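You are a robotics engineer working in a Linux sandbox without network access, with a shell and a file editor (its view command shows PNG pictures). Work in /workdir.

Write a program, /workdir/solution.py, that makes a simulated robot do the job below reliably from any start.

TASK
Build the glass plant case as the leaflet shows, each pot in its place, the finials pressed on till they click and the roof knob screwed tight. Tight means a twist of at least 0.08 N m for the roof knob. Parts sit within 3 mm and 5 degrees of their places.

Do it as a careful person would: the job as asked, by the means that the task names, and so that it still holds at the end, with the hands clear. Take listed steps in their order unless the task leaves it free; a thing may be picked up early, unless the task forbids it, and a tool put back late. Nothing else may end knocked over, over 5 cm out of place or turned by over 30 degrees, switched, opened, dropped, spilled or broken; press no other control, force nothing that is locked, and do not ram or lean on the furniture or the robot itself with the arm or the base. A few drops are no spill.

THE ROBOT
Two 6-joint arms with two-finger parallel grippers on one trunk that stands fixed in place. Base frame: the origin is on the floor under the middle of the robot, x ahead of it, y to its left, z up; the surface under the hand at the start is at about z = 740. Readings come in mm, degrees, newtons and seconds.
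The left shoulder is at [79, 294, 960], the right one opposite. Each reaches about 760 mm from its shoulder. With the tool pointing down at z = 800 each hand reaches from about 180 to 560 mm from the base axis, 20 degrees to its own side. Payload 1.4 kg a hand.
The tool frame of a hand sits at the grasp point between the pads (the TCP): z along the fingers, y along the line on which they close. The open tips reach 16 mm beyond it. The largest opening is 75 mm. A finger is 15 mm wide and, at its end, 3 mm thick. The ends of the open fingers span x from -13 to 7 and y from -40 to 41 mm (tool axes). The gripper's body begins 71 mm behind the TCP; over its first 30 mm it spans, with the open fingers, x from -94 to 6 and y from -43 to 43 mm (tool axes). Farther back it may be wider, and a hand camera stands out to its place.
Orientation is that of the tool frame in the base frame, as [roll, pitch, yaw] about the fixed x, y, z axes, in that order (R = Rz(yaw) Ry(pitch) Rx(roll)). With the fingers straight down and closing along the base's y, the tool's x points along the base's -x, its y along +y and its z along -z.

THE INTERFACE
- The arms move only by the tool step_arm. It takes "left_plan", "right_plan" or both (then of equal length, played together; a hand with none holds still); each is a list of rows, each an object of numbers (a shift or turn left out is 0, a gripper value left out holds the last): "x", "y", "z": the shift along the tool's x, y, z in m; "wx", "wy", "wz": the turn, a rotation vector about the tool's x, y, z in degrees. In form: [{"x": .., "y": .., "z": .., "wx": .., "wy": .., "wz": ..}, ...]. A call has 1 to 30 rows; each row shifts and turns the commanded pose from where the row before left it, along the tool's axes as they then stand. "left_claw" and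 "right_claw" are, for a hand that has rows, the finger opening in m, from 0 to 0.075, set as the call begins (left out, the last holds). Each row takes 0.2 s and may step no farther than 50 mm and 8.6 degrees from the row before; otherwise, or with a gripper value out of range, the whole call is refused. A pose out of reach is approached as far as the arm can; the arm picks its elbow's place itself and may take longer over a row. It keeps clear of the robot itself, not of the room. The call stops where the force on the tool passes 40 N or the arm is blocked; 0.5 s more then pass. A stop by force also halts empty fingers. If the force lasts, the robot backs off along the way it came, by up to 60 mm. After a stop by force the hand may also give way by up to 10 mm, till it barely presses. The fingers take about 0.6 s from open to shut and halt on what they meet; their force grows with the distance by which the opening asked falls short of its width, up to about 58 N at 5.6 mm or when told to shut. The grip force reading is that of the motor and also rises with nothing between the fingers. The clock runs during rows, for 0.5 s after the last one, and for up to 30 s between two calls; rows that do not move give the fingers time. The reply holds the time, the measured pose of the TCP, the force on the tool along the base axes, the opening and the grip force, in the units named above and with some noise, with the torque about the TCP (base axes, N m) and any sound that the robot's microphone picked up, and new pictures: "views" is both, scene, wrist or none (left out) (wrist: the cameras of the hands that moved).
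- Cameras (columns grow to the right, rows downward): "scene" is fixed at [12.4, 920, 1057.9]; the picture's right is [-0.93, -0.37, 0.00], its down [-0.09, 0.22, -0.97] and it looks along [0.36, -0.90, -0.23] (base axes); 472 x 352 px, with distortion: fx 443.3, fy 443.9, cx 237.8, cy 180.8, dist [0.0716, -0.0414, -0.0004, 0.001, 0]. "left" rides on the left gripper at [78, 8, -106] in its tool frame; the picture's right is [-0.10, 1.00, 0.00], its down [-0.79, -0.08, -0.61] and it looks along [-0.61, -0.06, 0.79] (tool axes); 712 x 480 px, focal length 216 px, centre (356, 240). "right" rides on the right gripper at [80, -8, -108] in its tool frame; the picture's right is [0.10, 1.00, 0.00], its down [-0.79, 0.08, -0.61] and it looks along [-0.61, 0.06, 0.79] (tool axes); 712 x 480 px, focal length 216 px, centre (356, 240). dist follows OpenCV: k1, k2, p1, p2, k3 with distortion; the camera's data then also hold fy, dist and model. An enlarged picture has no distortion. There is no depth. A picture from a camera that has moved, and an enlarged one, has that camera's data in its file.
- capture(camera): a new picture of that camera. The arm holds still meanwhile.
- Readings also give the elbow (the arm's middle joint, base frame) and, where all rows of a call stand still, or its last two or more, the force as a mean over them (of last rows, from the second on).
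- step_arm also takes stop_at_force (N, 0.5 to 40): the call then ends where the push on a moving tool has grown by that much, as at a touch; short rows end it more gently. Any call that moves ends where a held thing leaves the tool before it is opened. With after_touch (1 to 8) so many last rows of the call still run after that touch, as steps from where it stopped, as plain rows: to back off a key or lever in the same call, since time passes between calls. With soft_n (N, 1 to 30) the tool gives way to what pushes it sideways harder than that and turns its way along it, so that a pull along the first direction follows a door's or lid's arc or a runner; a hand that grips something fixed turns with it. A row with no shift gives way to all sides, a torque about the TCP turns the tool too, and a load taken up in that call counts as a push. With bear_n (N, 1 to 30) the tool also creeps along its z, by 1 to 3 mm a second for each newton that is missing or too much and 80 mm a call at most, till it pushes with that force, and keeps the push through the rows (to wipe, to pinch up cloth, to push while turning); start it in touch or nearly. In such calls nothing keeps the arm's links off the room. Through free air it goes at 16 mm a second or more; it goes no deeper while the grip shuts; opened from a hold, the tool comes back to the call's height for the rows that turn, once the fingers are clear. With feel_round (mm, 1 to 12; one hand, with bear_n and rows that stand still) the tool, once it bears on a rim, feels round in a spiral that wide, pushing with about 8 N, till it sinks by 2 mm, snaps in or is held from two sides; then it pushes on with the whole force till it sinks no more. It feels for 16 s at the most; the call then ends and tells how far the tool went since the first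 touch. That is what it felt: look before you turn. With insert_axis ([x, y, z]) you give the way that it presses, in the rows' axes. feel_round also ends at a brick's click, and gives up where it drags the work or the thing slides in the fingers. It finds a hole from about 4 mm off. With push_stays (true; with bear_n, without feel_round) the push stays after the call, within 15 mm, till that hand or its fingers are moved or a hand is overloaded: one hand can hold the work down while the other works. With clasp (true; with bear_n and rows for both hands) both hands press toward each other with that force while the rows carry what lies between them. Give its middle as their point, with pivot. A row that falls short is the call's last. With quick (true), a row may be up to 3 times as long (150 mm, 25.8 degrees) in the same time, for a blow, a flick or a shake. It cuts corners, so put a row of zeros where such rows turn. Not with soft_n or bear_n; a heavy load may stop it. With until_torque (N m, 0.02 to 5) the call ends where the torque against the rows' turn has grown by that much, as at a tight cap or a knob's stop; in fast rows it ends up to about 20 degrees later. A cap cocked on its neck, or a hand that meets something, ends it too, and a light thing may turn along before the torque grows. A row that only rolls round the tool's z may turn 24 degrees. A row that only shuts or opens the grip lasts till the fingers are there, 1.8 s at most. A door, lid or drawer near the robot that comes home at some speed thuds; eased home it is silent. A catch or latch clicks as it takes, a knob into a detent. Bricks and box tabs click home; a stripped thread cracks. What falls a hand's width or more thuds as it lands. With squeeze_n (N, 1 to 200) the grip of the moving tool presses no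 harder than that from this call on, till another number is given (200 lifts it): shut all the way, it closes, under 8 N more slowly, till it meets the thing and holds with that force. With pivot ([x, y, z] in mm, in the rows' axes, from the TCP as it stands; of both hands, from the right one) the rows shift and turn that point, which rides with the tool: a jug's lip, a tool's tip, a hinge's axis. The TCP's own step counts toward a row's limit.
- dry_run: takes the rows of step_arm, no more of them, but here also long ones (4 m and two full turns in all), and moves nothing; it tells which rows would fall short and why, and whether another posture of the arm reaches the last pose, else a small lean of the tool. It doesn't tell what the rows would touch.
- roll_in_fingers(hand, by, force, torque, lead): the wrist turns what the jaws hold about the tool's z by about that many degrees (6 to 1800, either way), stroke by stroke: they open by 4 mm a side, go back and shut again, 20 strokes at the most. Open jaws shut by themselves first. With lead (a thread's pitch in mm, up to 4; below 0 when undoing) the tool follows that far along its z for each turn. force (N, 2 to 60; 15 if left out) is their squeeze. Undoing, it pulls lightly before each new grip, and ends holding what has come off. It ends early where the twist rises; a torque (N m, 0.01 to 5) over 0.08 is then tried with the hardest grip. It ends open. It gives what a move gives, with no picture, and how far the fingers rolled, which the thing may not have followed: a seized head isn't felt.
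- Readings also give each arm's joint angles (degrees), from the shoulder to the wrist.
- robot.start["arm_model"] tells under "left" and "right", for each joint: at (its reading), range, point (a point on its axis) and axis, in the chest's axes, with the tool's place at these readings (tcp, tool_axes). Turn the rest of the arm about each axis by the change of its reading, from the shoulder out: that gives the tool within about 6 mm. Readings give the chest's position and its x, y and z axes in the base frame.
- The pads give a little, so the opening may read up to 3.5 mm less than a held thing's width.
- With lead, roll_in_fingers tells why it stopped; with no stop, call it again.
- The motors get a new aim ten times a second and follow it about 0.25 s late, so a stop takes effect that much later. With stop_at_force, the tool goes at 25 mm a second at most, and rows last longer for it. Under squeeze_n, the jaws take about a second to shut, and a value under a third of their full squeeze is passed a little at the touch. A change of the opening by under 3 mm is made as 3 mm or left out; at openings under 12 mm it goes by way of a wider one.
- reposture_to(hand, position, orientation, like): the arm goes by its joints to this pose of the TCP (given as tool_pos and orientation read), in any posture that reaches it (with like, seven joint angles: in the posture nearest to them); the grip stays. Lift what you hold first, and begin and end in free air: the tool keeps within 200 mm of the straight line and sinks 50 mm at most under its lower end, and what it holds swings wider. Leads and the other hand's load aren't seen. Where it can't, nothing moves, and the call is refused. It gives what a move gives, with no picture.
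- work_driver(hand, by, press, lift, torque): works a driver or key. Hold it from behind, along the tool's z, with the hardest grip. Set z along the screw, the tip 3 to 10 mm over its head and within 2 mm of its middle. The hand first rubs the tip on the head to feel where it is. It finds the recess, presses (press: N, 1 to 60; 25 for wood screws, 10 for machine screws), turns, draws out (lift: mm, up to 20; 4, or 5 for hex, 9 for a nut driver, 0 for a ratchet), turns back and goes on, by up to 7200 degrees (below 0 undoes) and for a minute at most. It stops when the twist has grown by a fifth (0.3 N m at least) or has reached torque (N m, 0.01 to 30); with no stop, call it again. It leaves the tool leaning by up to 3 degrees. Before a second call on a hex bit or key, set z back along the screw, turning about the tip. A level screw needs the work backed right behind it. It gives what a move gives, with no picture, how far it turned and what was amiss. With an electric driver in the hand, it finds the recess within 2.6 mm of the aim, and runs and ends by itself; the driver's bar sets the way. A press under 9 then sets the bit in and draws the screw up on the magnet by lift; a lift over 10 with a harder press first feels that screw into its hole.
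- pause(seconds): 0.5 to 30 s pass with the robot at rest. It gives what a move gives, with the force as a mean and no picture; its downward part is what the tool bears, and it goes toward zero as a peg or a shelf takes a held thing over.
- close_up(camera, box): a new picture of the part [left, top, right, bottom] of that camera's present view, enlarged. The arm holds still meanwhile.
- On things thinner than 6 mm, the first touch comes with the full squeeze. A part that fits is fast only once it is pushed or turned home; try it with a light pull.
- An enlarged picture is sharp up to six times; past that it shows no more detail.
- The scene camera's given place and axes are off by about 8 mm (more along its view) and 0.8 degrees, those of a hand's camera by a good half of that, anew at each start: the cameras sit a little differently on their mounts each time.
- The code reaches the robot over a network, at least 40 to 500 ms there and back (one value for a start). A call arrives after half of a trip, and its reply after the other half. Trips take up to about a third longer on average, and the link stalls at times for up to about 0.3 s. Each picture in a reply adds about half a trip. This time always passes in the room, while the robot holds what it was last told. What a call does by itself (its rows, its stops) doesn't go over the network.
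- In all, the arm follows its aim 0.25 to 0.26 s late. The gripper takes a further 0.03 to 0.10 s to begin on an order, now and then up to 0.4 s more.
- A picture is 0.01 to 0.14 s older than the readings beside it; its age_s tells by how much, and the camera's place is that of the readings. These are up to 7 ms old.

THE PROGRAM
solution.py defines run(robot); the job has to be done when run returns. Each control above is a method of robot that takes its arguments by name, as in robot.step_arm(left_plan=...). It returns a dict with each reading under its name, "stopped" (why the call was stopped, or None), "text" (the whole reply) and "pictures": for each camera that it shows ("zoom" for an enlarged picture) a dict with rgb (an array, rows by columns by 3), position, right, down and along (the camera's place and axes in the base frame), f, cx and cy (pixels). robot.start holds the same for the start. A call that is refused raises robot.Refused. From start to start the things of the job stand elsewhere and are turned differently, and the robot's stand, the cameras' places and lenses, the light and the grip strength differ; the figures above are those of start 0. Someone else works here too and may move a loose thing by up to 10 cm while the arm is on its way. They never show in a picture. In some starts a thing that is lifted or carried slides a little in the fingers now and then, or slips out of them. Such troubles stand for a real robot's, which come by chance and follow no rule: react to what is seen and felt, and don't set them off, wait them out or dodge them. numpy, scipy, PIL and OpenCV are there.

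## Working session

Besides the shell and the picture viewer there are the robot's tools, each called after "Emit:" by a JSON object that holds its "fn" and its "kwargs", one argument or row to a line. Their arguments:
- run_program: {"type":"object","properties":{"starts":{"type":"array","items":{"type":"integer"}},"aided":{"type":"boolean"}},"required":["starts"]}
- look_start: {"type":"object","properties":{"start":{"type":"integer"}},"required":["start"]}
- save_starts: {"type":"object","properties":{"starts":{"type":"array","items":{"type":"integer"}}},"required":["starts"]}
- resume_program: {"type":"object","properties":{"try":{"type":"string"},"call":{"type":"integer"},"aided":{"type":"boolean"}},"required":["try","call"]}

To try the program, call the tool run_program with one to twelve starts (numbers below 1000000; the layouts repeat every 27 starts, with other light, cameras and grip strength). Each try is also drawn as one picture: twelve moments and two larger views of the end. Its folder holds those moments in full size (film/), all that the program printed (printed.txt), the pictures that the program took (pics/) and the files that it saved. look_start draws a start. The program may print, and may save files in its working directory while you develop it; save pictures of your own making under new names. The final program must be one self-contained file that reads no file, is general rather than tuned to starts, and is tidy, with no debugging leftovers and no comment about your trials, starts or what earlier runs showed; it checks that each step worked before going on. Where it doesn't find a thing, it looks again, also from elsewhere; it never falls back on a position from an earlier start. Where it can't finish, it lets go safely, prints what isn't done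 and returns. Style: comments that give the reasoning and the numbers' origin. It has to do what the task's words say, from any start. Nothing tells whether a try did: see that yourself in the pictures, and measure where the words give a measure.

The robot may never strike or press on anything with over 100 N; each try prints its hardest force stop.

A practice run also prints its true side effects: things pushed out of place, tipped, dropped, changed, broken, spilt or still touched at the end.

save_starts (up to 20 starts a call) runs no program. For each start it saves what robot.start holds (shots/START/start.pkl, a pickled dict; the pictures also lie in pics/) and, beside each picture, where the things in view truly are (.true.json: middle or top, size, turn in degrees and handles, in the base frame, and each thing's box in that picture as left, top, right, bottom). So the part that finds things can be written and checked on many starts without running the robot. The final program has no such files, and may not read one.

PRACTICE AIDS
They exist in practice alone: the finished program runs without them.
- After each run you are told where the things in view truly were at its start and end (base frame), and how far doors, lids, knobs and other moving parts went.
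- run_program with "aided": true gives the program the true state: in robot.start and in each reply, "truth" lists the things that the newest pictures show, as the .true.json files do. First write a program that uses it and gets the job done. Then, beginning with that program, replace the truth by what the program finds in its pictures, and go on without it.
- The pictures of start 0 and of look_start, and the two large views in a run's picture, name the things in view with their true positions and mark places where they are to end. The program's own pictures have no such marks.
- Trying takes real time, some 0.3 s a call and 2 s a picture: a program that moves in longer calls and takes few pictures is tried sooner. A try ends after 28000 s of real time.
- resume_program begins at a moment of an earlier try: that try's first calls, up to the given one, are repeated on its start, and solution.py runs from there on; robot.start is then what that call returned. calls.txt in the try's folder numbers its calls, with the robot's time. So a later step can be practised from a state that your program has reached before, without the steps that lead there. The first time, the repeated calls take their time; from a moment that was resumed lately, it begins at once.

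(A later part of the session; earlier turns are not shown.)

```bash
cd /workdir/dev; cat src/75_hands.py
```

```text
# ---------------------------------------------------------------------------------------------
# Taking and setting down. The last millimetres always go by what the hand's own camera sees of
# the part and of its seat, so that the arm's remaining errors cancel.
# ---------------------------------------------------------------------------------------------

IN_HAND = (1.2, 0.4, 1.2, 0.6, 1.5, 0.6)  # how a part may be off in the tool frame; the pads fix y


class Hands(Planner):
    def see(self, things, views, doubt, pose=None):
        """Fits things that are fixed to one another; unless that is clear, also with more doubt."""
        shape, blockers = as_one(things), self.blockers(things)
        views = [view.behind(blockers) for view in views]
        best, to_beat = None, 0.42 if things[0] is self.roof else 0.5  # its white ribs fade against the case
        for factor in (1, 3, 7):
            fit = fit_pose(shape, things[0].pose if pose is None else pose, factor * doubt, views)
            if fit.good(to_beat):
                best, to_beat = fit.pose, fit.share + 0.06
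                if fit.share > (0.65 if fit.surprise < 1.8 else 0.84):
                    break
        if best is None:
            raise Trouble("the %s is not where it was expected" % things[0].name)
        return best

    def can_show(self, view, thing):
        return len(visible_edges(thing.shape, thing.pose, view.behind(self.blockers([thing])))) > 45

    def look_again(self, thing, arm=None, like=None):
        """Looks from well above at a thing on the table. Says whether it had moved."""
        before = thing.pose
        view = self.look_at(thing.middle, thing.shape.radius + 55, self.family(thing), arm and [arm], like)
        merit, seen, _ = self.judge(thing, before, [view], 4)
        thing.put(NOWHERE)
        if merit < 0.75:  # a holder that is off by one hole would still fit quite well
            search = Search([view.behind(self.blockers())], 4, before[:2, 3], [thing.shape.radius + 110] * 2)
            rival = self.guesses(thing, search, thing.kind.stances, 4)[0]
            if rival[0] > merit + 0.08:
                merit, seen, _ = rival
        if merit > 0.45:
            thing.lay(seen)
        elif not self.look_for([thing], before[:3, 3]):
            if not len(thing.kind.grips) or thing is self.plinth:
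                thing.put(before)  # what it holds is still to be kept clear of
            raise Trouble("the %s was not found" % thing.name)
        # Of the poses that look alike, the one nearest to the old one is the true one.
        if lean_of(thing.pose) < 45:
            thing.put(min(thing.pose @ thing.kind.spins, key=lambda pose: gap(pose, before)[1]))
        return norm(place_of(before, thing.shape.middle) - thing.middle) > 8 or gap(before, thing.pose)[1] > 8

    def locate(self, thing, seats=()):
        """Finds a part that is not where it should be: in a hole near by, or on the table."""
        near = self.plinth.middle if thing.lost else thing.middle
        thing.put(NOWHERE)
        seats = [seat for seat in (*seats, *self.holes.get(thing.kind, ()))
                 if seat.base and self.is_free(seat) and norm(seat.pose[:2, 3] - near[:2]) < 150]
        pane = thing.kind in self.grooves  # lying flat it is too wide for the fingers
        self.eyes = []
        for seat in sorted(seats, key=lambda seat: norm(seat.pose[:2, 3] - near[:2])) * (3 if pane else 1):
            view = self.look_at(place_of(seat.pose, thing.shape.middle), thing.shape.radius + 30)
            merit, seen, _ = self.judge(thing, seat.pose, [view], 2)
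            if merit > 0.6 and gap(seen, seat.pose)[0] < (15 if pane else 8):  # a pane leans in its slot
                self.eyes = []
                return thing.put(seat.pose, seat.base)
            self.eyes.append(view.eye)
        if pane or not self.look_for([thing], near):
            raise Trouble("the %s was not found" % thing.name)

    def withdraw(self, arm, distance, opening, wait=3):
        """Opens the fingers and draws them back along themselves, as far as the arm can."""
        arm.held_width = 0.0
        tools = arm.pose @ shift(z=-np.linspace(0, distance, 8))
        reached = np.logical_and.accumulate(arm.kin.slack(arm.joints_for(tools)) > -8)
        arm.slide(tools[max(reached.sum() - 1, 0)], stride=20, wait=wait, opening=max(opening, 13))

    def grasp(self, thing, leg):
        """Closes the fingers on a thing. Gives its pose in the tool frame."""
        arm, kind = leg.arm, thing.kind
        self.travel(arm, thing.pose @ leg.grip @ shift(z=-kind.back), opening=leg.opening)
        view = arm.view(thing.middle, thing.shape.radius + 25)
        doubt = table_doubt(thing.pose, view, 1.5)
        if thing.base:  # it may lean in its hole, a pane in its slot by 4 degrees
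            doubt = np.hstack([doubt, np.diag([0, 0, 0, 2.5 if thing.base is self.rack else 0.6, 0.6, 0])])
        # Where little of it can show from here, the look from above has to do.
        tool = (self.see([thing], [view], doubt) if self.can_show(view, thing) else thing.pose) @ leg.grip
        if gap(tool, thing.pose @ leg.grip)[0] > 12:
            raise Trouble("the %s has moved" % thing.name)
        try:
            # The joints follow unevenly, so all but a slight correction is made on its own.
            clear = tool @ shift(z=-kind.back)
            off, turned = gap(clear, arm.pose)
            if off + 2 * turned > 5:
                arm.slide(clear)
                arm.settle(clear, within=2)
            free = arm.force
            if (arm.slide(clear @ shift(z=8), tool, stride=20) or gap(tool, arm.pose)[0] > 9
                    or norm(arm.force - free) > 18):
                raise Trouble("the fingers could not get round the %s" % thing.name)
            arm.settle(tool, within=1.2)
            missed = to_vector(inverse(tool) @ arm.pose)
            arm.set_fingers(0)
            if not max(kind.width - 4.5, 1) < arm.width < leg.opening - 8 or norm(missed[:3]) > 4:
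                raise Trouble("the fingers did not close well on the %s" % thing.name)
        except Trouble:
            self.withdraw(arm, kind.back, leg.opening)
            raise
        arm.held_width = arm.width
        # The pads centre it and square it up; along them it stays as it was.
        return inverse(leg.grip @ from_vector(missed * [1, 0, 1, 0, 1, 0]))

    def take(self, thing, leg):
        """Lifts a part. Fingers that come askew turn a slender one to lie along them, and it is left so."""
        arm, home = leg.arm, Seat(thing.local, thing.base)
        local = self.grasp(thing, leg)
        if thing.kind.askew[leg.choice[2]] and thing.kind in (FINIAL, POST):
            return self.let_go(arm, thing)
        within = [] if home.base else self.in_the_way(thing, thing.pose, 0)
        # The fingertips reach 33 mm down a post, so beyond that they would tell if it stayed behind.
        rise = max([34 if thing.kind is POST else LIFT] + [2 * (other.middle[2] - TABLE) + 5 for other in within])
        thing.local, thing.base = local, arm
        if home.base is self.rack:
            self.lean_inwards(arm, thing, home)
        arm.slide(raised(arm.aimed, rise + 3), stride=12)
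        if home.base:
            self.lift_clear(arm, thing, home)

    @staticmethod
    def lean_inwards(arm, pane, slot):
        """A pane that leans away from the light rack's middle wedges ever more as the rack tips up
        with it. Leaning towards the middle, by half its play, it comes free by that."""
        hinge = slot.pose @ shift(z=10)
        wanted = 2 * np.sign(inverse(slot.local)[1, 3])
        lean = np.degrees(np.arcsin(hinge[:3, 1] @ pane.pose[:3, 2]))
        arm.slide(hinge @ turn(X_AXIS, lean - wanted) @ inverse(hinge) @ arm.aimed, stride=8)

    def came_along(self, holder, thing, home, view):
        """Whether the picture shows a holder rather hanging on the lifted part than where it stood."""
        view = view.behind(self.blockers([holder]))
        hanging = shift(*thing.pose[:3, 3] - home.pose[:3, 3]) @ holder.pose
        doubt = np.hstack([table_doubt(hanging, view, 1.0), doubt_about(hanging, thing.pose, [1.5, 1.5, 4, 3, 3, 0.5])])
        stayed = fit_pose(holder.shape, holder.pose, table_doubt(holder.pose, view, 1.0), [view])
        fit = fit_pose(holder.shape, hanging, doubt, [view])
        return fit.good(max(stayed.share + 0.12, 0.55)) and fit.pose[2, 3] > TABLE + 7

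    def lift_clear(self, arm, thing, home):
        """A part that has slid in the fingers, or that sticks, is still in its holder and would
        take that along."""
        top = thing.middle[2]
        for _ in range(3):
            view = arm.view(thing.middle, thing.shape.radius + 20)
            doubt = np.hstack([doubt_about(thing.pose, arm.pose, IN_HAND), np.diag([0, 0, 14, 0, 0, 0])])
            fit = fit_pose(thing.shape, thing.pose, doubt, [view.behind(self.blockers([thing]))])
            if fit.good() and abs(self.height(thing, fit.pose)) > 5:
                thing.put(fit.pose, arm)
            elif self.came_along(home.base, thing, home, view):
                self.lower(arm, thing, home.pose, Seat(home.local, home.base, 20, 3))
            else:
                return
            if self.height(thing, home.pose) < 11:  # well inside, so it can be gripped anew
                thing.put(home.pose, home.base)
                self.let_go(arm, thing)
                raise Trouble("the %s did not come out of the %s" % (thing.name, home.base.name))
            arm.slide(raised(arm.aimed, max(top - thing.middle[2], 0)), stride=12)

    @staticmethod
    def feet(thing):
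        """The corners of a part's foot, in its own frame."""
        x, y, _ = thing.shape.filling.max(0)
        return np.array([(a * x, b * y, 0) for a, b in CORNERS])

    def see_both(self, arm, thing, seat):
        """Looks at the held part and its seat, whole and close up. Gives the seat's pose."""
        feet = self.feet(thing)
        views = [arm.view(thing.middle, max(thing.shape.radius + 20, 100 if seat.base else 0))]
        if seat.base:
            spots = apply(thing.pose, feet if thing.shape.radius > 76 else [(0, 0, 0)])
            spots = spots[::2] if feet[0, 1] < 5 else spots
            views += [arm.view(spot, 38) for spot in spots if len(spots) < 2 or views[0].shows(spot[None] + 0.0)]
        doubt = doubt_about(thing.pose, arm.pose, IN_HAND)
        try:
            thing.put(self.see([thing], views, doubt), arm)
        except Trouble:
            if seat.base:
                raise
        if not seat.base:
            return seat.pose  # on the table it is set down by touch
        guides = [other for other in self.family(seat.base) if other.kind in seat.guides] or [seat.base]
        known = guides[0].pose
        try:
            off = self.see(guides, views, table_doubt(known, views[0], 1.0)) @ inverse(known)
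        except Trouble:
            if any(self.can_show(views[0], guide) for guide in guides):
                raise
            return seat.pose  # a hand that stands up a fallen post hides its socket
        if seat is self.seats[KNOB]:  # the roof has a little play on the frame
            views = [view.behind(self.blockers([self.roof])) for view in views]
            play = np.diag([1.2, 1.2, 0.3, 0.1, 0.1, 0.5])
            off = fit_pose(ROOF.shape, off @ self.roof.pose, play, views).pose @ inverse(self.roof.pose)
        return off @ seat.pose

    def hover(self, thing, leg):
        """Brings the part over its seat. Gives the pose at which it will be home, as seen from there."""
        arm, seat = leg.arm, leg.seat
        self.travel(arm, raised(seat.pose @ leg.spin, seat.entry + 12) @ inverse(thing.local))
        for _ in range(3):
            goal = self.see_both(arm, thing, seat) @ leg.spin
            above = raised(goal, seat.entry + 12)
            if norm(apply(above, self.feet(thing)) - apply(thing.pose, self.feet(thing)), axis=1).max() < 9:
                break
            arm.slide(above @ inverse(thing.local))
        return goal

    @staticmethod
    def height(thing, goal):
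        return thing.middle[2] - place_of(goal, thing.shape.middle)[2]

    def lower(self, arm, thing, goal, seat):
        """Lowers the part till it rests on something, and gives its height there. The arm is a
        spring of about 2 N per mm, so the way that it lags behind its command tells of a touch
        better than its force reading."""
        feet = apply(thing.local, self.feet(thing))
        tool = goal @ inverse(thing.local)
        arm.slide(raised(tool, seat.entry + 4))
        arm.settle(raised(tool, seat.entry + 4), feet, seat.aim)
        free, height, weight = min(arm.lag, 1), self.height(thing, goal), arm.force[2]
        while height > -4:
            # Short steps, so that being caught costs 25 N at most.
            step = np.clip(height + 6 - (arm.lag - free), 4, 9 if height > seat.entry - 32 else 13)
            stopped = arm.nudge(raised(tool, height), feet.mean(0), 0.4, step)
            before, height = height, self.height(thing, goal)
            slight = 2.5 if arm.force[2] - weight > 9 else 4.5 if before - height < 0.6 * step else 8
            if stopped or arm.lag - free > slight:
                break
        return height

    def press_on(self, thing, leg):
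        """Grips a part where it sits and pushes harder and harder, till the click or to about 30 N.
        The wrist gives way under the push, so the tool is steered back to its line at each step."""
        arm = leg.arm
        arm.clicked = False
        foot = self.grasp(thing, leg)[:3, 3]
        tool, free = arm.pose, min(arm.force[2], 3)
        arm.held_width = 0.0
        for _ in range(14):
            if (arm.clicked or arm.force[2] - free > 28
                    or arm.nudge(raised(tool, arm.pose[2, 3] - tool[2, 3]), foot, 0.7, 4)):
                break
        self.let_go(arm, thing)

    def start_thread(self, arm, knob):
        """The knob sits on just the tip of its stud, and would fall at a touch, till it is turned."""
        axis = shift(*knob.pose[:3, 3])
        tools = axis @ turn(Z_AXIS, -np.arange(0, 200, 6)) @ inverse(axis) @ shift(*arm.sag) @ arm.aimed
        fine = np.logical_and.accumulate(self.turnable(arm, tools, knob))
        arm.follow(arm.joints_for(shift(*-arm.sag) @ tools[:max(fine.sum(), 1)]), 30, until_torque=0.3)

    def screw_on(self, knob):
        """Turns the knob stroke by stroke till it binds. Squeezing with 35 N, the pads slip on it at
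        about 0.5 N m, which spares the thread; 0.2 N m stands clear of the reading's noise and is
        well over the 0.08 N m that count as tight."""
        arm, tools = self.stroke(knob)
        local = self.grasp(knob, Leg(arm, inverse(knob.pose) @ tools[0], KNOB.openings[0], None))
        axis = shift(*place_of(arm.pose @ local, (0, 0, 18)))
        tools = axis @ turn(Z_AXIS, -6 * np.arange(len(tools))) @ inverse(axis) @ arm.aimed
        arm.held_width, friction, tight = 0.0, None, False
        for _ in range(600 // len(tools)):  # ten turns
            arm.set_fingers(0, squeeze_n=35)
            if arm.width < KNOB.width - 6:
                break
            if arm.follow(arm.joints_for(raised(tools, -2.5)), 45, until_torque=0.25):
                # A stop takes the strain off, so the twist is put on once more to be read at rest.
                arm.slide(axis @ turn(Z_AXIS, -9) @ inverse(axis) @ arm.pose, stride=12)
            friction = np.clip(arm.twist, 0, 0.15) if friction is None else friction
            tight = arm.twist - friction > 0.2
            if tight:
                break
            arm.follow(arm.joints_for(tools[gap(tools, arm.pose)[1].argmin()::-1]), 45, 3, opening=35)
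        self.let_go(arm, knob)
        if not tight:
            raise Trouble("the knob did not get tight")
        knob.put(raised(self.seats[KNOB].pose, -THREAD), self.plinth)

    def let_go(self, arm, thing):
        """Takes the strain off the arm first, or it would spring against the part. On the table,
        the fingertips must not be left bearing on it."""
        arm.slide(raised(shift(*-0.7 * arm.sag) @ arm.pose, -1 if thing.base else 1))
        self.withdraw(arm, thing.kind.back, max(arm.width, thing.kind.width) + (20 if thing.kind is KNOB else 9))

    def check_seated(self, arm, thing, goal):
        """Looks whether the part has stayed where it was let go."""
        view = arm.view(thing.middle, thing.shape.radius + 25)
        if not self.can_show(view, thing):
            return  # a pane may be hidden by a post; it was felt to be home
        doubt = np.hstack([table_doubt(goal, view, 1.0, 0.5), np.diag([0, 0, 0, 0.6, 0.6, 0])])
        seen = self.see([thing], [view], doubt, goal)
        off = place_of(seen, thing.shape.middle) - place_of(goal, thing.shape.middle)
        ray = unit(thing.middle - view.eye)
        off -= 0.6 * (off @ ray) * ray  # one picture tells the distance least well
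        if norm(off[:2]) > 2.8 or abs(off[2]) > 4 or lean_of(inverse(goal) @ seen) > 4:
            thing.put(seen, thing.base)
            raise Trouble("the %s does not sit in its place" % thing.name)

    def set_down(self, thing, leg):
        arm, seat = leg.arm, leg.seat
        # If the seen place does not take it, places round that are tried.
        for x, y in ((0, 0), (0, 0), (1.2, 0), (-1.2, 0), (0, 1.2), (0, -1.2)):
            goal = shift(x, y) @ self.hover(thing, leg)
            arm.clicked = False
            height = self.lower(arm, thing, goal, seat)
            if seat is self.seats[KNOB]:  # it drops so little that only a picture can tell
                height = self.height(thing, self.see_both(arm, thing, seat))
            if height < seat.home:
                break
            arm.slide(raised(goal, seat.entry + 12) @ inverse(thing.local), stride=15)
        else:
            raise Trouble("the %s does not go in" % thing.name)
        if seat is self.seats[KNOB]:
            self.start_thread(arm, thing)
        thing.put(seat.pose @ leg.spin, seat.base)
        self.let_go(arm, thing)
        if seat.base and seat not in (*self.pins, self.seats[KNOB]):  # those are yet to be made fast
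            self.check_seated(arm, thing, goal)
```

```bash
cd /workdir/dev; cat src/80_job.py; cat /tmp/x.py; cat xdev.py
```

```text
# ---------------------------------------------------------------------------------------------
# The job, in the leaflet's order
# ---------------------------------------------------------------------------------------------

class Job(Hands):
    def __init__(self, robot):
        super().__init__(robot)
        self.leg = None  # the latest one
        self.waiting = []  # parts for which room is being made
        self.front = 1  # which of the plinth's long sides faces the robot

    @contextlib.contextmanager
    def optional(self):
        """For what only makes the job easier: trouble just ends it, unless a hand is left loaded."""
        try:
            yield
        except Trouble:
            if any(map(self.carried, self.arms)):
                raise

    def make_room(self, thing):
        """Sees to it that a hand can get at a part: puts its neighbours aside, or draws it in."""
        near = sorted((other for other in self.loose() if other not in self.waiting + [thing]),
                      key=lambda other: norm(other.middle - thing.middle))[:4]
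        choices = [others for count in (0, 1, 2) for others in itertools.combinations(near, count)]
        small = thing.shape.radius < 45 and not self.frame.base
        for rake, others in itertools.product((False, True) if small else (False,), choices):
            solids = self.solids([thing, *others] + [self.frame] * rake)
            if self.rake_way(thing, solids) if rake else self.takeable(thing, solids):
                break
        else:
            return
        kept_clear, waiting = self.kept_clear, self.waiting
        try:
            self.waiting = waiting + [thing]
            self.kept_clear = kept_clear + [block(235, 110, 0, 50, -105) @ shift(*-thing.pose[:2, 3], -TABLE)]
            for other in others:
                self.carry(other, None)
            if rake:
                self.rake(thing)
        finally:
            self.kept_clear, self.waiting = kept_clear, waiting

    def rake(self, thing):
        frame = self.frame
        self.look_again(thing)
        way = self.rake_way(thing, self.solids([thing, frame]))
        if way:
            self.carry(frame, way[0])
            near = way[1] @ inverse(way[0].pose) @ frame.pose
            self.drag(frame, frame, self.slide_leg(frame, frame, near, self.solids([thing, frame]))[1])
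            thing.put(shift(*raked(thing, frame.pose) - thing.middle) @ thing.pose)
            self.carry(frame, None)
            self.look_again(thing)

    def fetch(self, thing, seat, detour, failed):
        """Looks once more where a part is, and picks it up for its next leg."""
        if thing.lost:
            self.locate(thing)
        for _ in range(3):
            self.make_room(thing)
            leg = self.plan(thing, seat, detour, failed)
            like = leg.arm.joints_for(thing.pose @ leg.grip @ shift(z=-100))
            if not self.look_again(thing.base or thing, leg.arm, like):
                break
        self.leg = leg
        self.take(thing, leg)

    def recover(self, thing, troubles):
        """After trouble with a part: gets the hand into free air and finds out how things stand."""
        leg = self.leg
        if thing.base in self.arms and leg.arm.slipped:
            thing.put(thing.pose)
            self.withdraw(leg.arm, thing.kind.back, leg.opening, 1)
            self.locate(thing, [leg.seat])
        elif thing.base in self.arms:
            if leg.seat.base:
                depth = leg.seat.entry + 12 - self.height(thing, leg.seat.pose)
                if depth > 3 and norm(thing.pose[:2, 3] - leg.seat.pose[:2, 3]) < 20:
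                    leg.arm.slide(raised(leg.arm.pose, depth), stride=15)
                self.look_again(leg.seat.base)
        elif thing.base and troubles > 1:
            self.look_again(thing.base)
            self.locate(thing, [leg.seat] if leg else [])

    def carry(self, thing, seat):
        """Brings a part to its seat, by as many legs as it takes; with no seat, out of the way."""
        self.leg = self.leg if thing.base in self.arms else None
        legs, failed, upset = 0, [], False
        while legs < 9:
            try:
                if upset:
                    upset = False
                    self.recover(thing, len(failed))
                detour = DETOUR * (1 + legs)
                if thing.base in self.arms:
                    self.leg = self.plan(thing, seat, detour, failed, self.leg)
                else:
                    self.fetch(thing, seat, detour, failed)
                if thing.base in self.arms:
                    self.set_down(thing, self.leg)
                    if self.leg.seat is seat or not seat:
                        return
                legs += 1
            except Trouble:
                failed += [self.leg] * (3 if thing.lost else 1)  # two searches at most
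                legs, upset = 0, True
                if len(failed) > 5:
                    raise
        raise Trouble("the %s could not be brought to its place" % thing.name)

    def clear_way(self, thing, goal, stuck):
        """Puts aside what is in a thing's way. What cannot be moved is added to `stuck`."""
        for other in self.in_the_way(thing, goal):
            if other not in stuck:
                with self.optional():
                    self.plan(other, None)
                    self.carry(other, None)
                if other in self.in_the_way(thing, goal, 5):
                    stuck.append(other)
                    return False
        return True

    def drag(self, thing, handle, leg):
        """Slides a thing over the table to the leg's seat, by a handle that is part of it."""
        arm = leg.arm
        local = self.grasp(handle, leg) @ inverse(handle.pose) @ thing.pose
        try:
            tool = leg.seat.pose @ inverse(local)
            arm.slide(tool, stride=16)
            # The soft arm trails by up to 3 mm for each newton of friction, which is made up for.
            for _ in range(3):
                off = gap(tool, arm.pose)[0]
                if off < 5 or arm.nudge(tool, (0, 0, 0), min(0.9, 25 / off)):
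                    break
        finally:
            thing.lay(arm.pose @ local)
            arm.held_width = 0.0
            self.let_go(arm, handle)
        self.look_again(thing, arm)

    def reserve(self, site):
        """Keeps what is put aside from where the plinth and the rack will go."""
        self.kept_clear = self.swept(self.plinth, site) + self.swept(self.rack, self.rack_site())
        self.coming = block(104, 79, 0, 190)[None] @ inverse(site)

    def site_plinth(self):
        plinth, stuck = self.plinth, [self.rack, self.stand, self.easel]
        for _ in range(8):
            leg = self.best_site(stuck)
            if not leg:
                break
            self.reserve(leg.seat.pose)
            with self.optional():
                if self.clear_way(plinth, leg.seat.pose, stuck) and not self.look_again(plinth, leg.arm):
                    self.drag(plinth, plinth, leg)
        self.reserve(plinth.pose)
        self.front = 1 if plinth.pose[0, 1] > 0 else -1

    def site_rack(self):
        """Pulls the rack by its first pane as far as is needed, and takes it back by the last."""
        rack = self.rack
        for _ in range(4):
            site, panes = self.rack_site(), self.family(rack)[1:]
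            if gap(site, rack.pose)[0] < 1:
                return
            with self.optional():
                self.clear_way(rack, site, [self.plinth, self.stand, self.easel])
                if not self.look_again(rack):
                    pane = min(panes, key=lambda pane: pane.local[1, 3])
                    cost, leg = self.slide_leg(rack, pane, site, self.solids([rack, *panes]))
                    if np.isfinite(cost):
                        self.rack_home = rack.pose if self.rack_home is None else self.rack_home
                        self.drag(rack, pane, leg)

    def gather(self):
        """Moves the parts that the case would shut in, or that lie out of reach, while there is
        room and the frame is at hand."""
        for thing in (self.frame, self.knob, *self.finials, self.roof):
            with self.optional():
                if thing.lost:
                    self.locate(thing)
                later = np.concatenate([self.solids(self.loose() + self.posts + self.panes), self.coming])
                if not self.takeable(thing, later):
                    self.carry(thing, None)

    def plant(self, colour):
        """The leaflet shows the case with a long side to the front, which is the one nearer to the
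        robot: orange and blue stand at the back, orange and yellow on the left."""
        x, y = {"orange": (-36, 22), "blue": (36, 22), "yellow": (-36, -22), "white": (36, -22)}[colour]
        seat = Seat(shift(self.front * x, self.front * y, 6), self.plinth, 14, 1.0, 6)
        pot = next(pot for pot in self.pots if colour in pot.name)
        if not self.takeable(pot, self.solids(self.loose())):
            self.site_rack()
        self.carry(pot, seat)

    def fit_next(self, things, seats):
        """Takes the part that is easiest to get at to the hardest of the free seats."""
        loose = [thing for thing in things if thing.base is not self.plinth]
        thing = min(loose, key=lambda thing: min(norm(thing.middle - (*arm.kin.base, TABLE)) for arm in self.arms))
        seat = self.hardest(thing.kind, seats)
        self.carry(thing, seat)
        return thing, seat

    def fit_pane(self, pane):
        self.site_rack()
        self.carry(pane, self.hardest(pane.kind, self.grooves[pane.kind]))

    def fit_finial(self):
        """The leaning hand that brings a finial is too soft to press it home, so it is gripped
        anew from above."""
        finial, pin = self.fit_next(self.finials, self.pins)
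        failed = []
        while not self.leg.arm.clicked:
            if len(failed) > 3:
                raise Trouble("a finial did not click")
            self.leg = self.plan(finial, pin, np.inf, failed)
            failed.append(self.leg)
            try:
                self.press_on(finial, self.leg)
            except Trouble:
                self.look_again(self.plinth)
                self.locate(finial, [pin])
                if not finial.base:
                    self.carry(finial, pin)

    def fit_knob(self):
        seat = self.seats[KNOB]
        for last_chance in (False, False, True):
            if not self.knob.base:
                self.carry(self.knob, seat)
            try:
                return self.screw_on(self.knob)
            except Trouble:
                if last_chance:
                    raise
                self.look_again(self.plinth)
                self.locate(self.knob, [seat])

    def stand_down(self):
        """Puts down what a hand still holds, and takes both hands clear."""
        for arm in sorted(self.arms, key=lambda arm: arm.parked):
            held = self.carried(arm)
            with contextlib.suppress(Trouble):
                if held:
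                    self.carry(held, None)
            with contextlib.suppress(Trouble):
                if self.carried(arm):
                    self.abandon(arm, held)
                self.park(arm)

    def abandon(self, arm, thing):
        """Lowers a part that nothing will take till it rests on what is below, and leaves it there."""
        arm.slide(raised(arm.pose, TABLE - apply(thing.pose, thing.shape.hull)[:, 2].min() - 5), stop_at_force=8)
        thing.put(thing.pose)
        self.let_go(arm, thing)

    def steps(self):
        yield "finding the parts", self.survey
        yield "bringing the plinth within reach", self.site_plinth
        yield "the grid", functools.partial(self.carry, self.grid, self.seats[GRID])
        for colour in POT_COLOURS:
            yield "the %s pot" % colour, functools.partial(self.plant, colour)
        yield "the posts", self.gather
        for _ in range(4):
            yield "the posts", functools.partial(self.fit_next, self.posts, self.sockets)
        for pane in self.panes[::-1]:  # the nearest is the handle by which the rack is moved
            yield "the panes", functools.partial(self.fit_pane, pane)
        yield "the frame", self.gather
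        yield "the frame", functools.partial(self.carry, self.frame, self.seats[FRAME])
        for _ in range(4):
            yield "the finials", self.fit_finial
        yield "the roof", functools.partial(self.carry, self.roof, self.seats[ROOF])
        yield "the knob", self.fit_knob


def run(robot):
    job = Job(robot)
    steps = list(job.steps())
    try:
        while steps:
            steps[0][1]()
            del steps[0]
    except (Trouble, robot.Refused) as trouble:
        print("Stopped, because %s. Not done: %s." % (trouble, ", ".join(dict(steps))))
    job.stand_down()
arm=job.arms[0]
tr=pickle.load(open('/workdir/runs/053_start56/tr0317.pkl','rb')); restore(job,tr); arm.note(arm.robot.robot.start); arm.resync(); arm.parked=False
pane=job.carried(arm); pane.local,pane.base=shift(0,54,5),job.rack
job.withdraw(arm,62,20)
if CFG.get('nolean'):
    def once(arm,pane,slot):
        del job.lean_inwards; h=slot.pose@shift(z=10); arm.slide(h@turn(X_AXIS,-1.8)@inverse(h)@arm.aimed,stride=8)
    job.lean_inwards=once
job.carry(pane,job.hardest(pane.kind,job.grooves[pane.kind]))


# ======================= development harness (never in the final file) =======================
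import pickle,time,os,traceback,json
np.set_printoptions(precision=2,suppress=True,linewidth=200)
CFG=json.load(open('/workdir/dev/cfg.json'))
T0=time.time(); LOGF=open('trace.txt','w'); PICS=[0]
def log(*a): print('[%d %.0fs]'%(Proxy.calls,time.time()-T0),*a,file=LOGF,flush=True)
class Proxy:
    calls=0
    def __init__(s,robot,start): s.robot,s.start,s.Refused=robot,start,robot.Refused
    def __getattr__(s,name):
        f=getattr(s.robot,name)
        def call(**k):
            r=f(**k); Proxy.calls+=1; Proxy.last=r
            extra=[l for l in r['text'].split('\n') if not l.startswith(('left_','right_','clock','chest','left joints','right joints','stops so far'))] if name!='close_up' else []
            if r.get('stopped') or extra: log('  !',name,r.get('stopped'),extra)
            return r
        return call
def state(job):
    ref=lambda b:None if b is None else ('arm',job.arms.index(b)) if b in job.arms else ('thing',job.things.index(b))
    return dict(things=[(t.name,t.local,ref(t.base)) for t in job.things],arms=[(a.model.errors,a.aim,a.q,a.width,a.parked) for a in job.arms],
        attrs={k:v for k,v in vars(job).items() if k in('mat','barred','kept_clear','coming','front','rack_home')},start=job.arms[0].robot.start,calls=Proxy.calls)
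def restore(job,st):
    for t,(n,l,b) in zip(job.things,st['things']): t.name,t.local,t.base=n,l,(None if b is None else (job.arms if b[0]=='arm' else job.things)[b[1]])
    for a,v in zip(job.arms,st['arms']): a.model.errors,a.aim,a.q,a.width,a.parked=v
    if job.roof.base: job.roof.local[2,3]=137
    vars(job).update(st['attrs'])
def drawn(view,shape,T):
    img=np.ascontiguousarray(view.rgb[:,:,::-1]); E=visible_edges(shape,T,view)
    if len(E):
        px,n,_=edge_slopes(view,T,E); o,f=view.edge_offsets(px,n,2)
        for (u,v),ok in zip(px,f&(abs(o)<1.1)): cv2.circle(img,(int(round(u*8)),int(round(v*8))),7,(255,0,255) if ok else (255,255,0),-1,cv2.LINE_AA,3)
    return img
_fit=fit_pose; WHO=['']
def fit_pose(shape,guess,doubt,views,rough=True):
    f=_fit(shape,guess,doubt,views,rough)
    if WHO[0]:
        PICS[0]+=1; d=shift(*guess[:3,3]); d=to_vector(inverse(d)@f.pose@inverse(guess)@d)
        log('   fit#%d'%PICS[0],WHO[0],'sh %.2f n %d su %.1f'%(f.share,f.count,f.surprise),'d',d,'sd',f.spread)
        cv2.imwrite('f%03d.jpg'%PICS[0],np.hstack([drawn(v,shape,f.pose) for v in views]))
        if CFG.get('keep'): pickle.dump((guess,doubt,[(v.rgb,v.f,v.centre,v.pose,v.blockers) for v in views],WHO[0],f.pose),open('f%03d.pkl'%PICS[0],'wb'))
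    return f
def wrap(cls,name,before=None,after=None):
    f=getattr(cls,name)
    def g(self,*a,**k):
        if before: before(self,*a,**k)
        try: r=f(self,*a,**k)
        finally:
            if name in('see','lift_clear'): WHO[0]=''
        if after: after(self,r,*a,**k)
        return r
    setattr(cls,name,g)
def _leg(s,l,t=None,*a,**k):
    if l is None: return log(' no leg')
    t=t if isinstance(t,Thing) else s.plinth; A=t.pose@l.grip; B=l.seat.pose@l.spin@l.grip
    log(' leg',t.name,l.arm.hand,'from',A[:3,3].round(),'lean %.0f'%(180-lean_of(A)),'to',B[:3,3].round(),'lean %.0f'%(180-lean_of(B)),l.seat.base.name if l.seat.base else 'table')
wrap(Job,'plan',after=_leg); wrap(Job,'best_site',after=_leg)
wrap(Job,'see',before=lambda s,things,*a,**k:WHO.__setitem__(0,things[0].name+('(held)' if things[0].base in s.arms else '')))
wrap(Job,'lift_clear',before=lambda s,arm,t,h:WHO.__setitem__(0,t.name+'(lifted)'))
wrap(Job,'lower',after=lambda s,h,arm,*a:log('  lowered h %.1f lag %.1f'%(h,arm.lag),'F',arm.force))
wrap(Job,'look_at',after=lambda s,v,p,*a,**k:log('  look',np.round(p)))
wrap(Job,'find',after=lambda s,r,things,*a:log(' find',things[0].name,r,*[np.round(t.middle[:2]) for t in things]))
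wrap(Job,'judge',after=lambda s,r,t,g,views,*a:len(views)==1 and r[0]>.3 and log('    judge',t.name,'%.2f'%r[0],r[1][:3,3],r[2]))
def _knob(s,r,arm,knob):
    log('  first turn done, joints',arm.q,'F',arm.force,'Tz',arm.twist)
    if CFG.get('moves'):
        try: g=s.see_both(arm,knob,s.seats[KNOB]); log('  knob rel seat',to_vector(inverse(g)@knob.pose))
        except Trouble: pass
wrap(Job,'start_thread',before=lambda s,arm,knob:log('  first turn from',arm.q),after=_knob)
wrap(Job,'see_both',after=lambda s,g,arm,t,seat:CFG.get('moves') and log('   rel seat',place_of(inverse(g)@t.pose,(0,0,0))))
_tr=Trouble.__init__
class Halt(Exception): pass
NTR=[0]; JOB=[None]
def _trouble(s,*a):
    log('  TROUBLE',*a); _tr(s,*a); NTR[0]+='no hand can' not in a[0]
    pickle.dump(state(JOB[0]),open('tr%04d.pkl'%Proxy.calls,'wb'))
    if NTR[0]>=CFG.get('halt',999): raise Halt(*a)
Trouble.__init__=_trouble
def _play(a,r,rows,opening=None,**k):
    if CFG.get('moves'): log('      mv',len(rows),'at',a.pose[:3,3],'lag',a.pose[:3,3]-a.aimed[:3,3],'rot %.1f'%gap(a.pose,a.aimed)[1],'F',a.force,'w',a.width,'Tz',a.twist)
wrap(Arm,'play',after=_play)
DROP=str(CFG.get('drop','')).split(',')
def _drop(s,r,t,leg):
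    n=t.name.split()[-1]
    if n in DROP and t.base is leg.arm:
        DROP.remove(n); log('  DROP',t.name); leg.arm.held_width=200; leg.arm.play([np.zeros(6)]*2,leg.arm.width+9)
wrap(Job,'take',after=_drop)
def run(robot):
    st=pickle.load(open(CFG['ck'],'rb')) if CFG.get('ck') and robot.start['clock']>0 else None

    log('begin',time.strftime('%H:%M:%S'))
    job=JOB[0]=Job(Proxy(robot,st['start'] if st else robot.start)); first=0
    if st: restore(job,st); Proxy.calls=st['calls']; first=st['step']
    try:
        for i,(name,step) in enumerate(list(job.steps())+[('end',lambda:None)]):
            if i<first: continue
            pickle.dump(dict(state(job),step=i),open('ck%02d.pkl'%i,'wb')); log('STEP',i,name)
            if i>=CFG.get('until',99): break
            if CFG.get('extra') and i==CFG.get('extra_at',first): exec(open(CFG['extra']).read(),dict(globals(),job=job)); break
            step()
        print('reached step',i,'calls',Proxy.calls,'real %.0f'%(time.time()-T0),'cpu %.0f'%time.process_time())
    except Exception: print('step',i,name,'call',Proxy.calls,traceback.format_exc()[-700:])
```

```bash
cd /workdir; ls runs | tail -12; grep -n "out of reach" runs/0{49,5}*/trace.txt | cut -c1-330 | head -30; sed -n 305,316p runs/056*/calls.txt | cut -c1-300
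```

```text
051_start29
052_start44
052_start47
053_start40
053_start50
053_start51
053_start52
053_start56
053_start72
054_start56
055_start56
056_start56
runs/049_start29/trace.txt:230:[700 937s]   ! step_arm None ['left hand out of reach, approached as far as the arm can: row 5 (row 5: joint 4 at its end (1 is at the shoulder); short by 9.0 mm and 0.0 degrees)']
runs/052_start44/trace.txt:258:[619 781s]   ! step_arm None ['left hand out of reach, approached as far as the arm can: row 5 (row 5: joint 4 at its end (1 is at the shoulder); short by 6.0 mm and 0.0 degrees)']
runs/052_start47/trace.txt:267:[646 893s]   ! step_arm None ['right hand out of reach, approached as far as the arm can: row 5 (row 5: joint 4 at its end (1 is at the shoulder); short by 13.0 mm and 0.0 degrees)']
runs/053_start40/trace.txt:167:[429 660s]   ! step_arm None ['left hand out of reach, approached as far as the arm can: row 1 (row 1: joint 4 at its end (1 is at the shoulder); short by 4.0 mm and 0.0 degrees)']
runs/053_start40/trace.txt:271:[696 1107s]   ! step_arm None ['left hand out of reach, approached as far as the arm can: row 5 (row 5: joint 4 at its end (1 is at the shoulder); short by 7.0 mm and 0.0 degrees)']
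runs/053_start50/trace.txt:270:[661 1031s]   ! step_arm None ['left hand out of reach, approached as far as the arm can: row 5 (row 5: joint 4 at its end (1 is at the shoulder); short by 9.0 mm and 0.0 degrees)']
runs/053_start51/trace.txt:297:[647 1062s]   ! step_arm None ['left hand out of reach, approached as far as the arm can: row 6 (row 6: joint 4 at its end (1 is at the shoulder); short by 10.0 mm and 0.0 degrees)']
runs/053_start56/trace.txt:158:[316 460s]   ! step_arm None ['left hand out of reach, approached as far as the arm can: row 7 (row 7: joint 4 at its end (1 is at the shoulder); short by 10.0 mm and 1.0 degrees)']
runs/053_start56/trace.txt:166:[318 464s]   ! step_arm None ['left hand out of reach, approached as far as the arm can: row 4 (row 4: joint 4 at its end (1 is at the shoulder); short by 10.0 mm and 2.0 degrees)']
runs/053_start72/trace.txt:268:[649 992s]   ! step_arm None ['right hand out of reach, approached as far as the arm can: row 6 (row 6: joint 4 at its end (1 is at the shoulder); short by 9.0 mm and 0.0 degrees)']
runs/056_start56/trace.txt:31:[311 29s]   ! step_arm None ['left hand out of reach, approached as far as the arm can: row 8 (row 8: joint 4 at its end (1 is at the shoulder); short by 9.0 mm and 1.0 degrees)']
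305 482.7 s step_arm
306 482.7 s close_up
307 484.5 s step_arm
308 484.6 s close_up
309 486.1 s step_arm
310 487.1 s step_arm
311 488.9 s step_arm
312 489.8 s step_arm
313 490.8 s step_arm
314 493.4 s step_arm
315 495.1 s step_arm
316 495.2 s close_up
```

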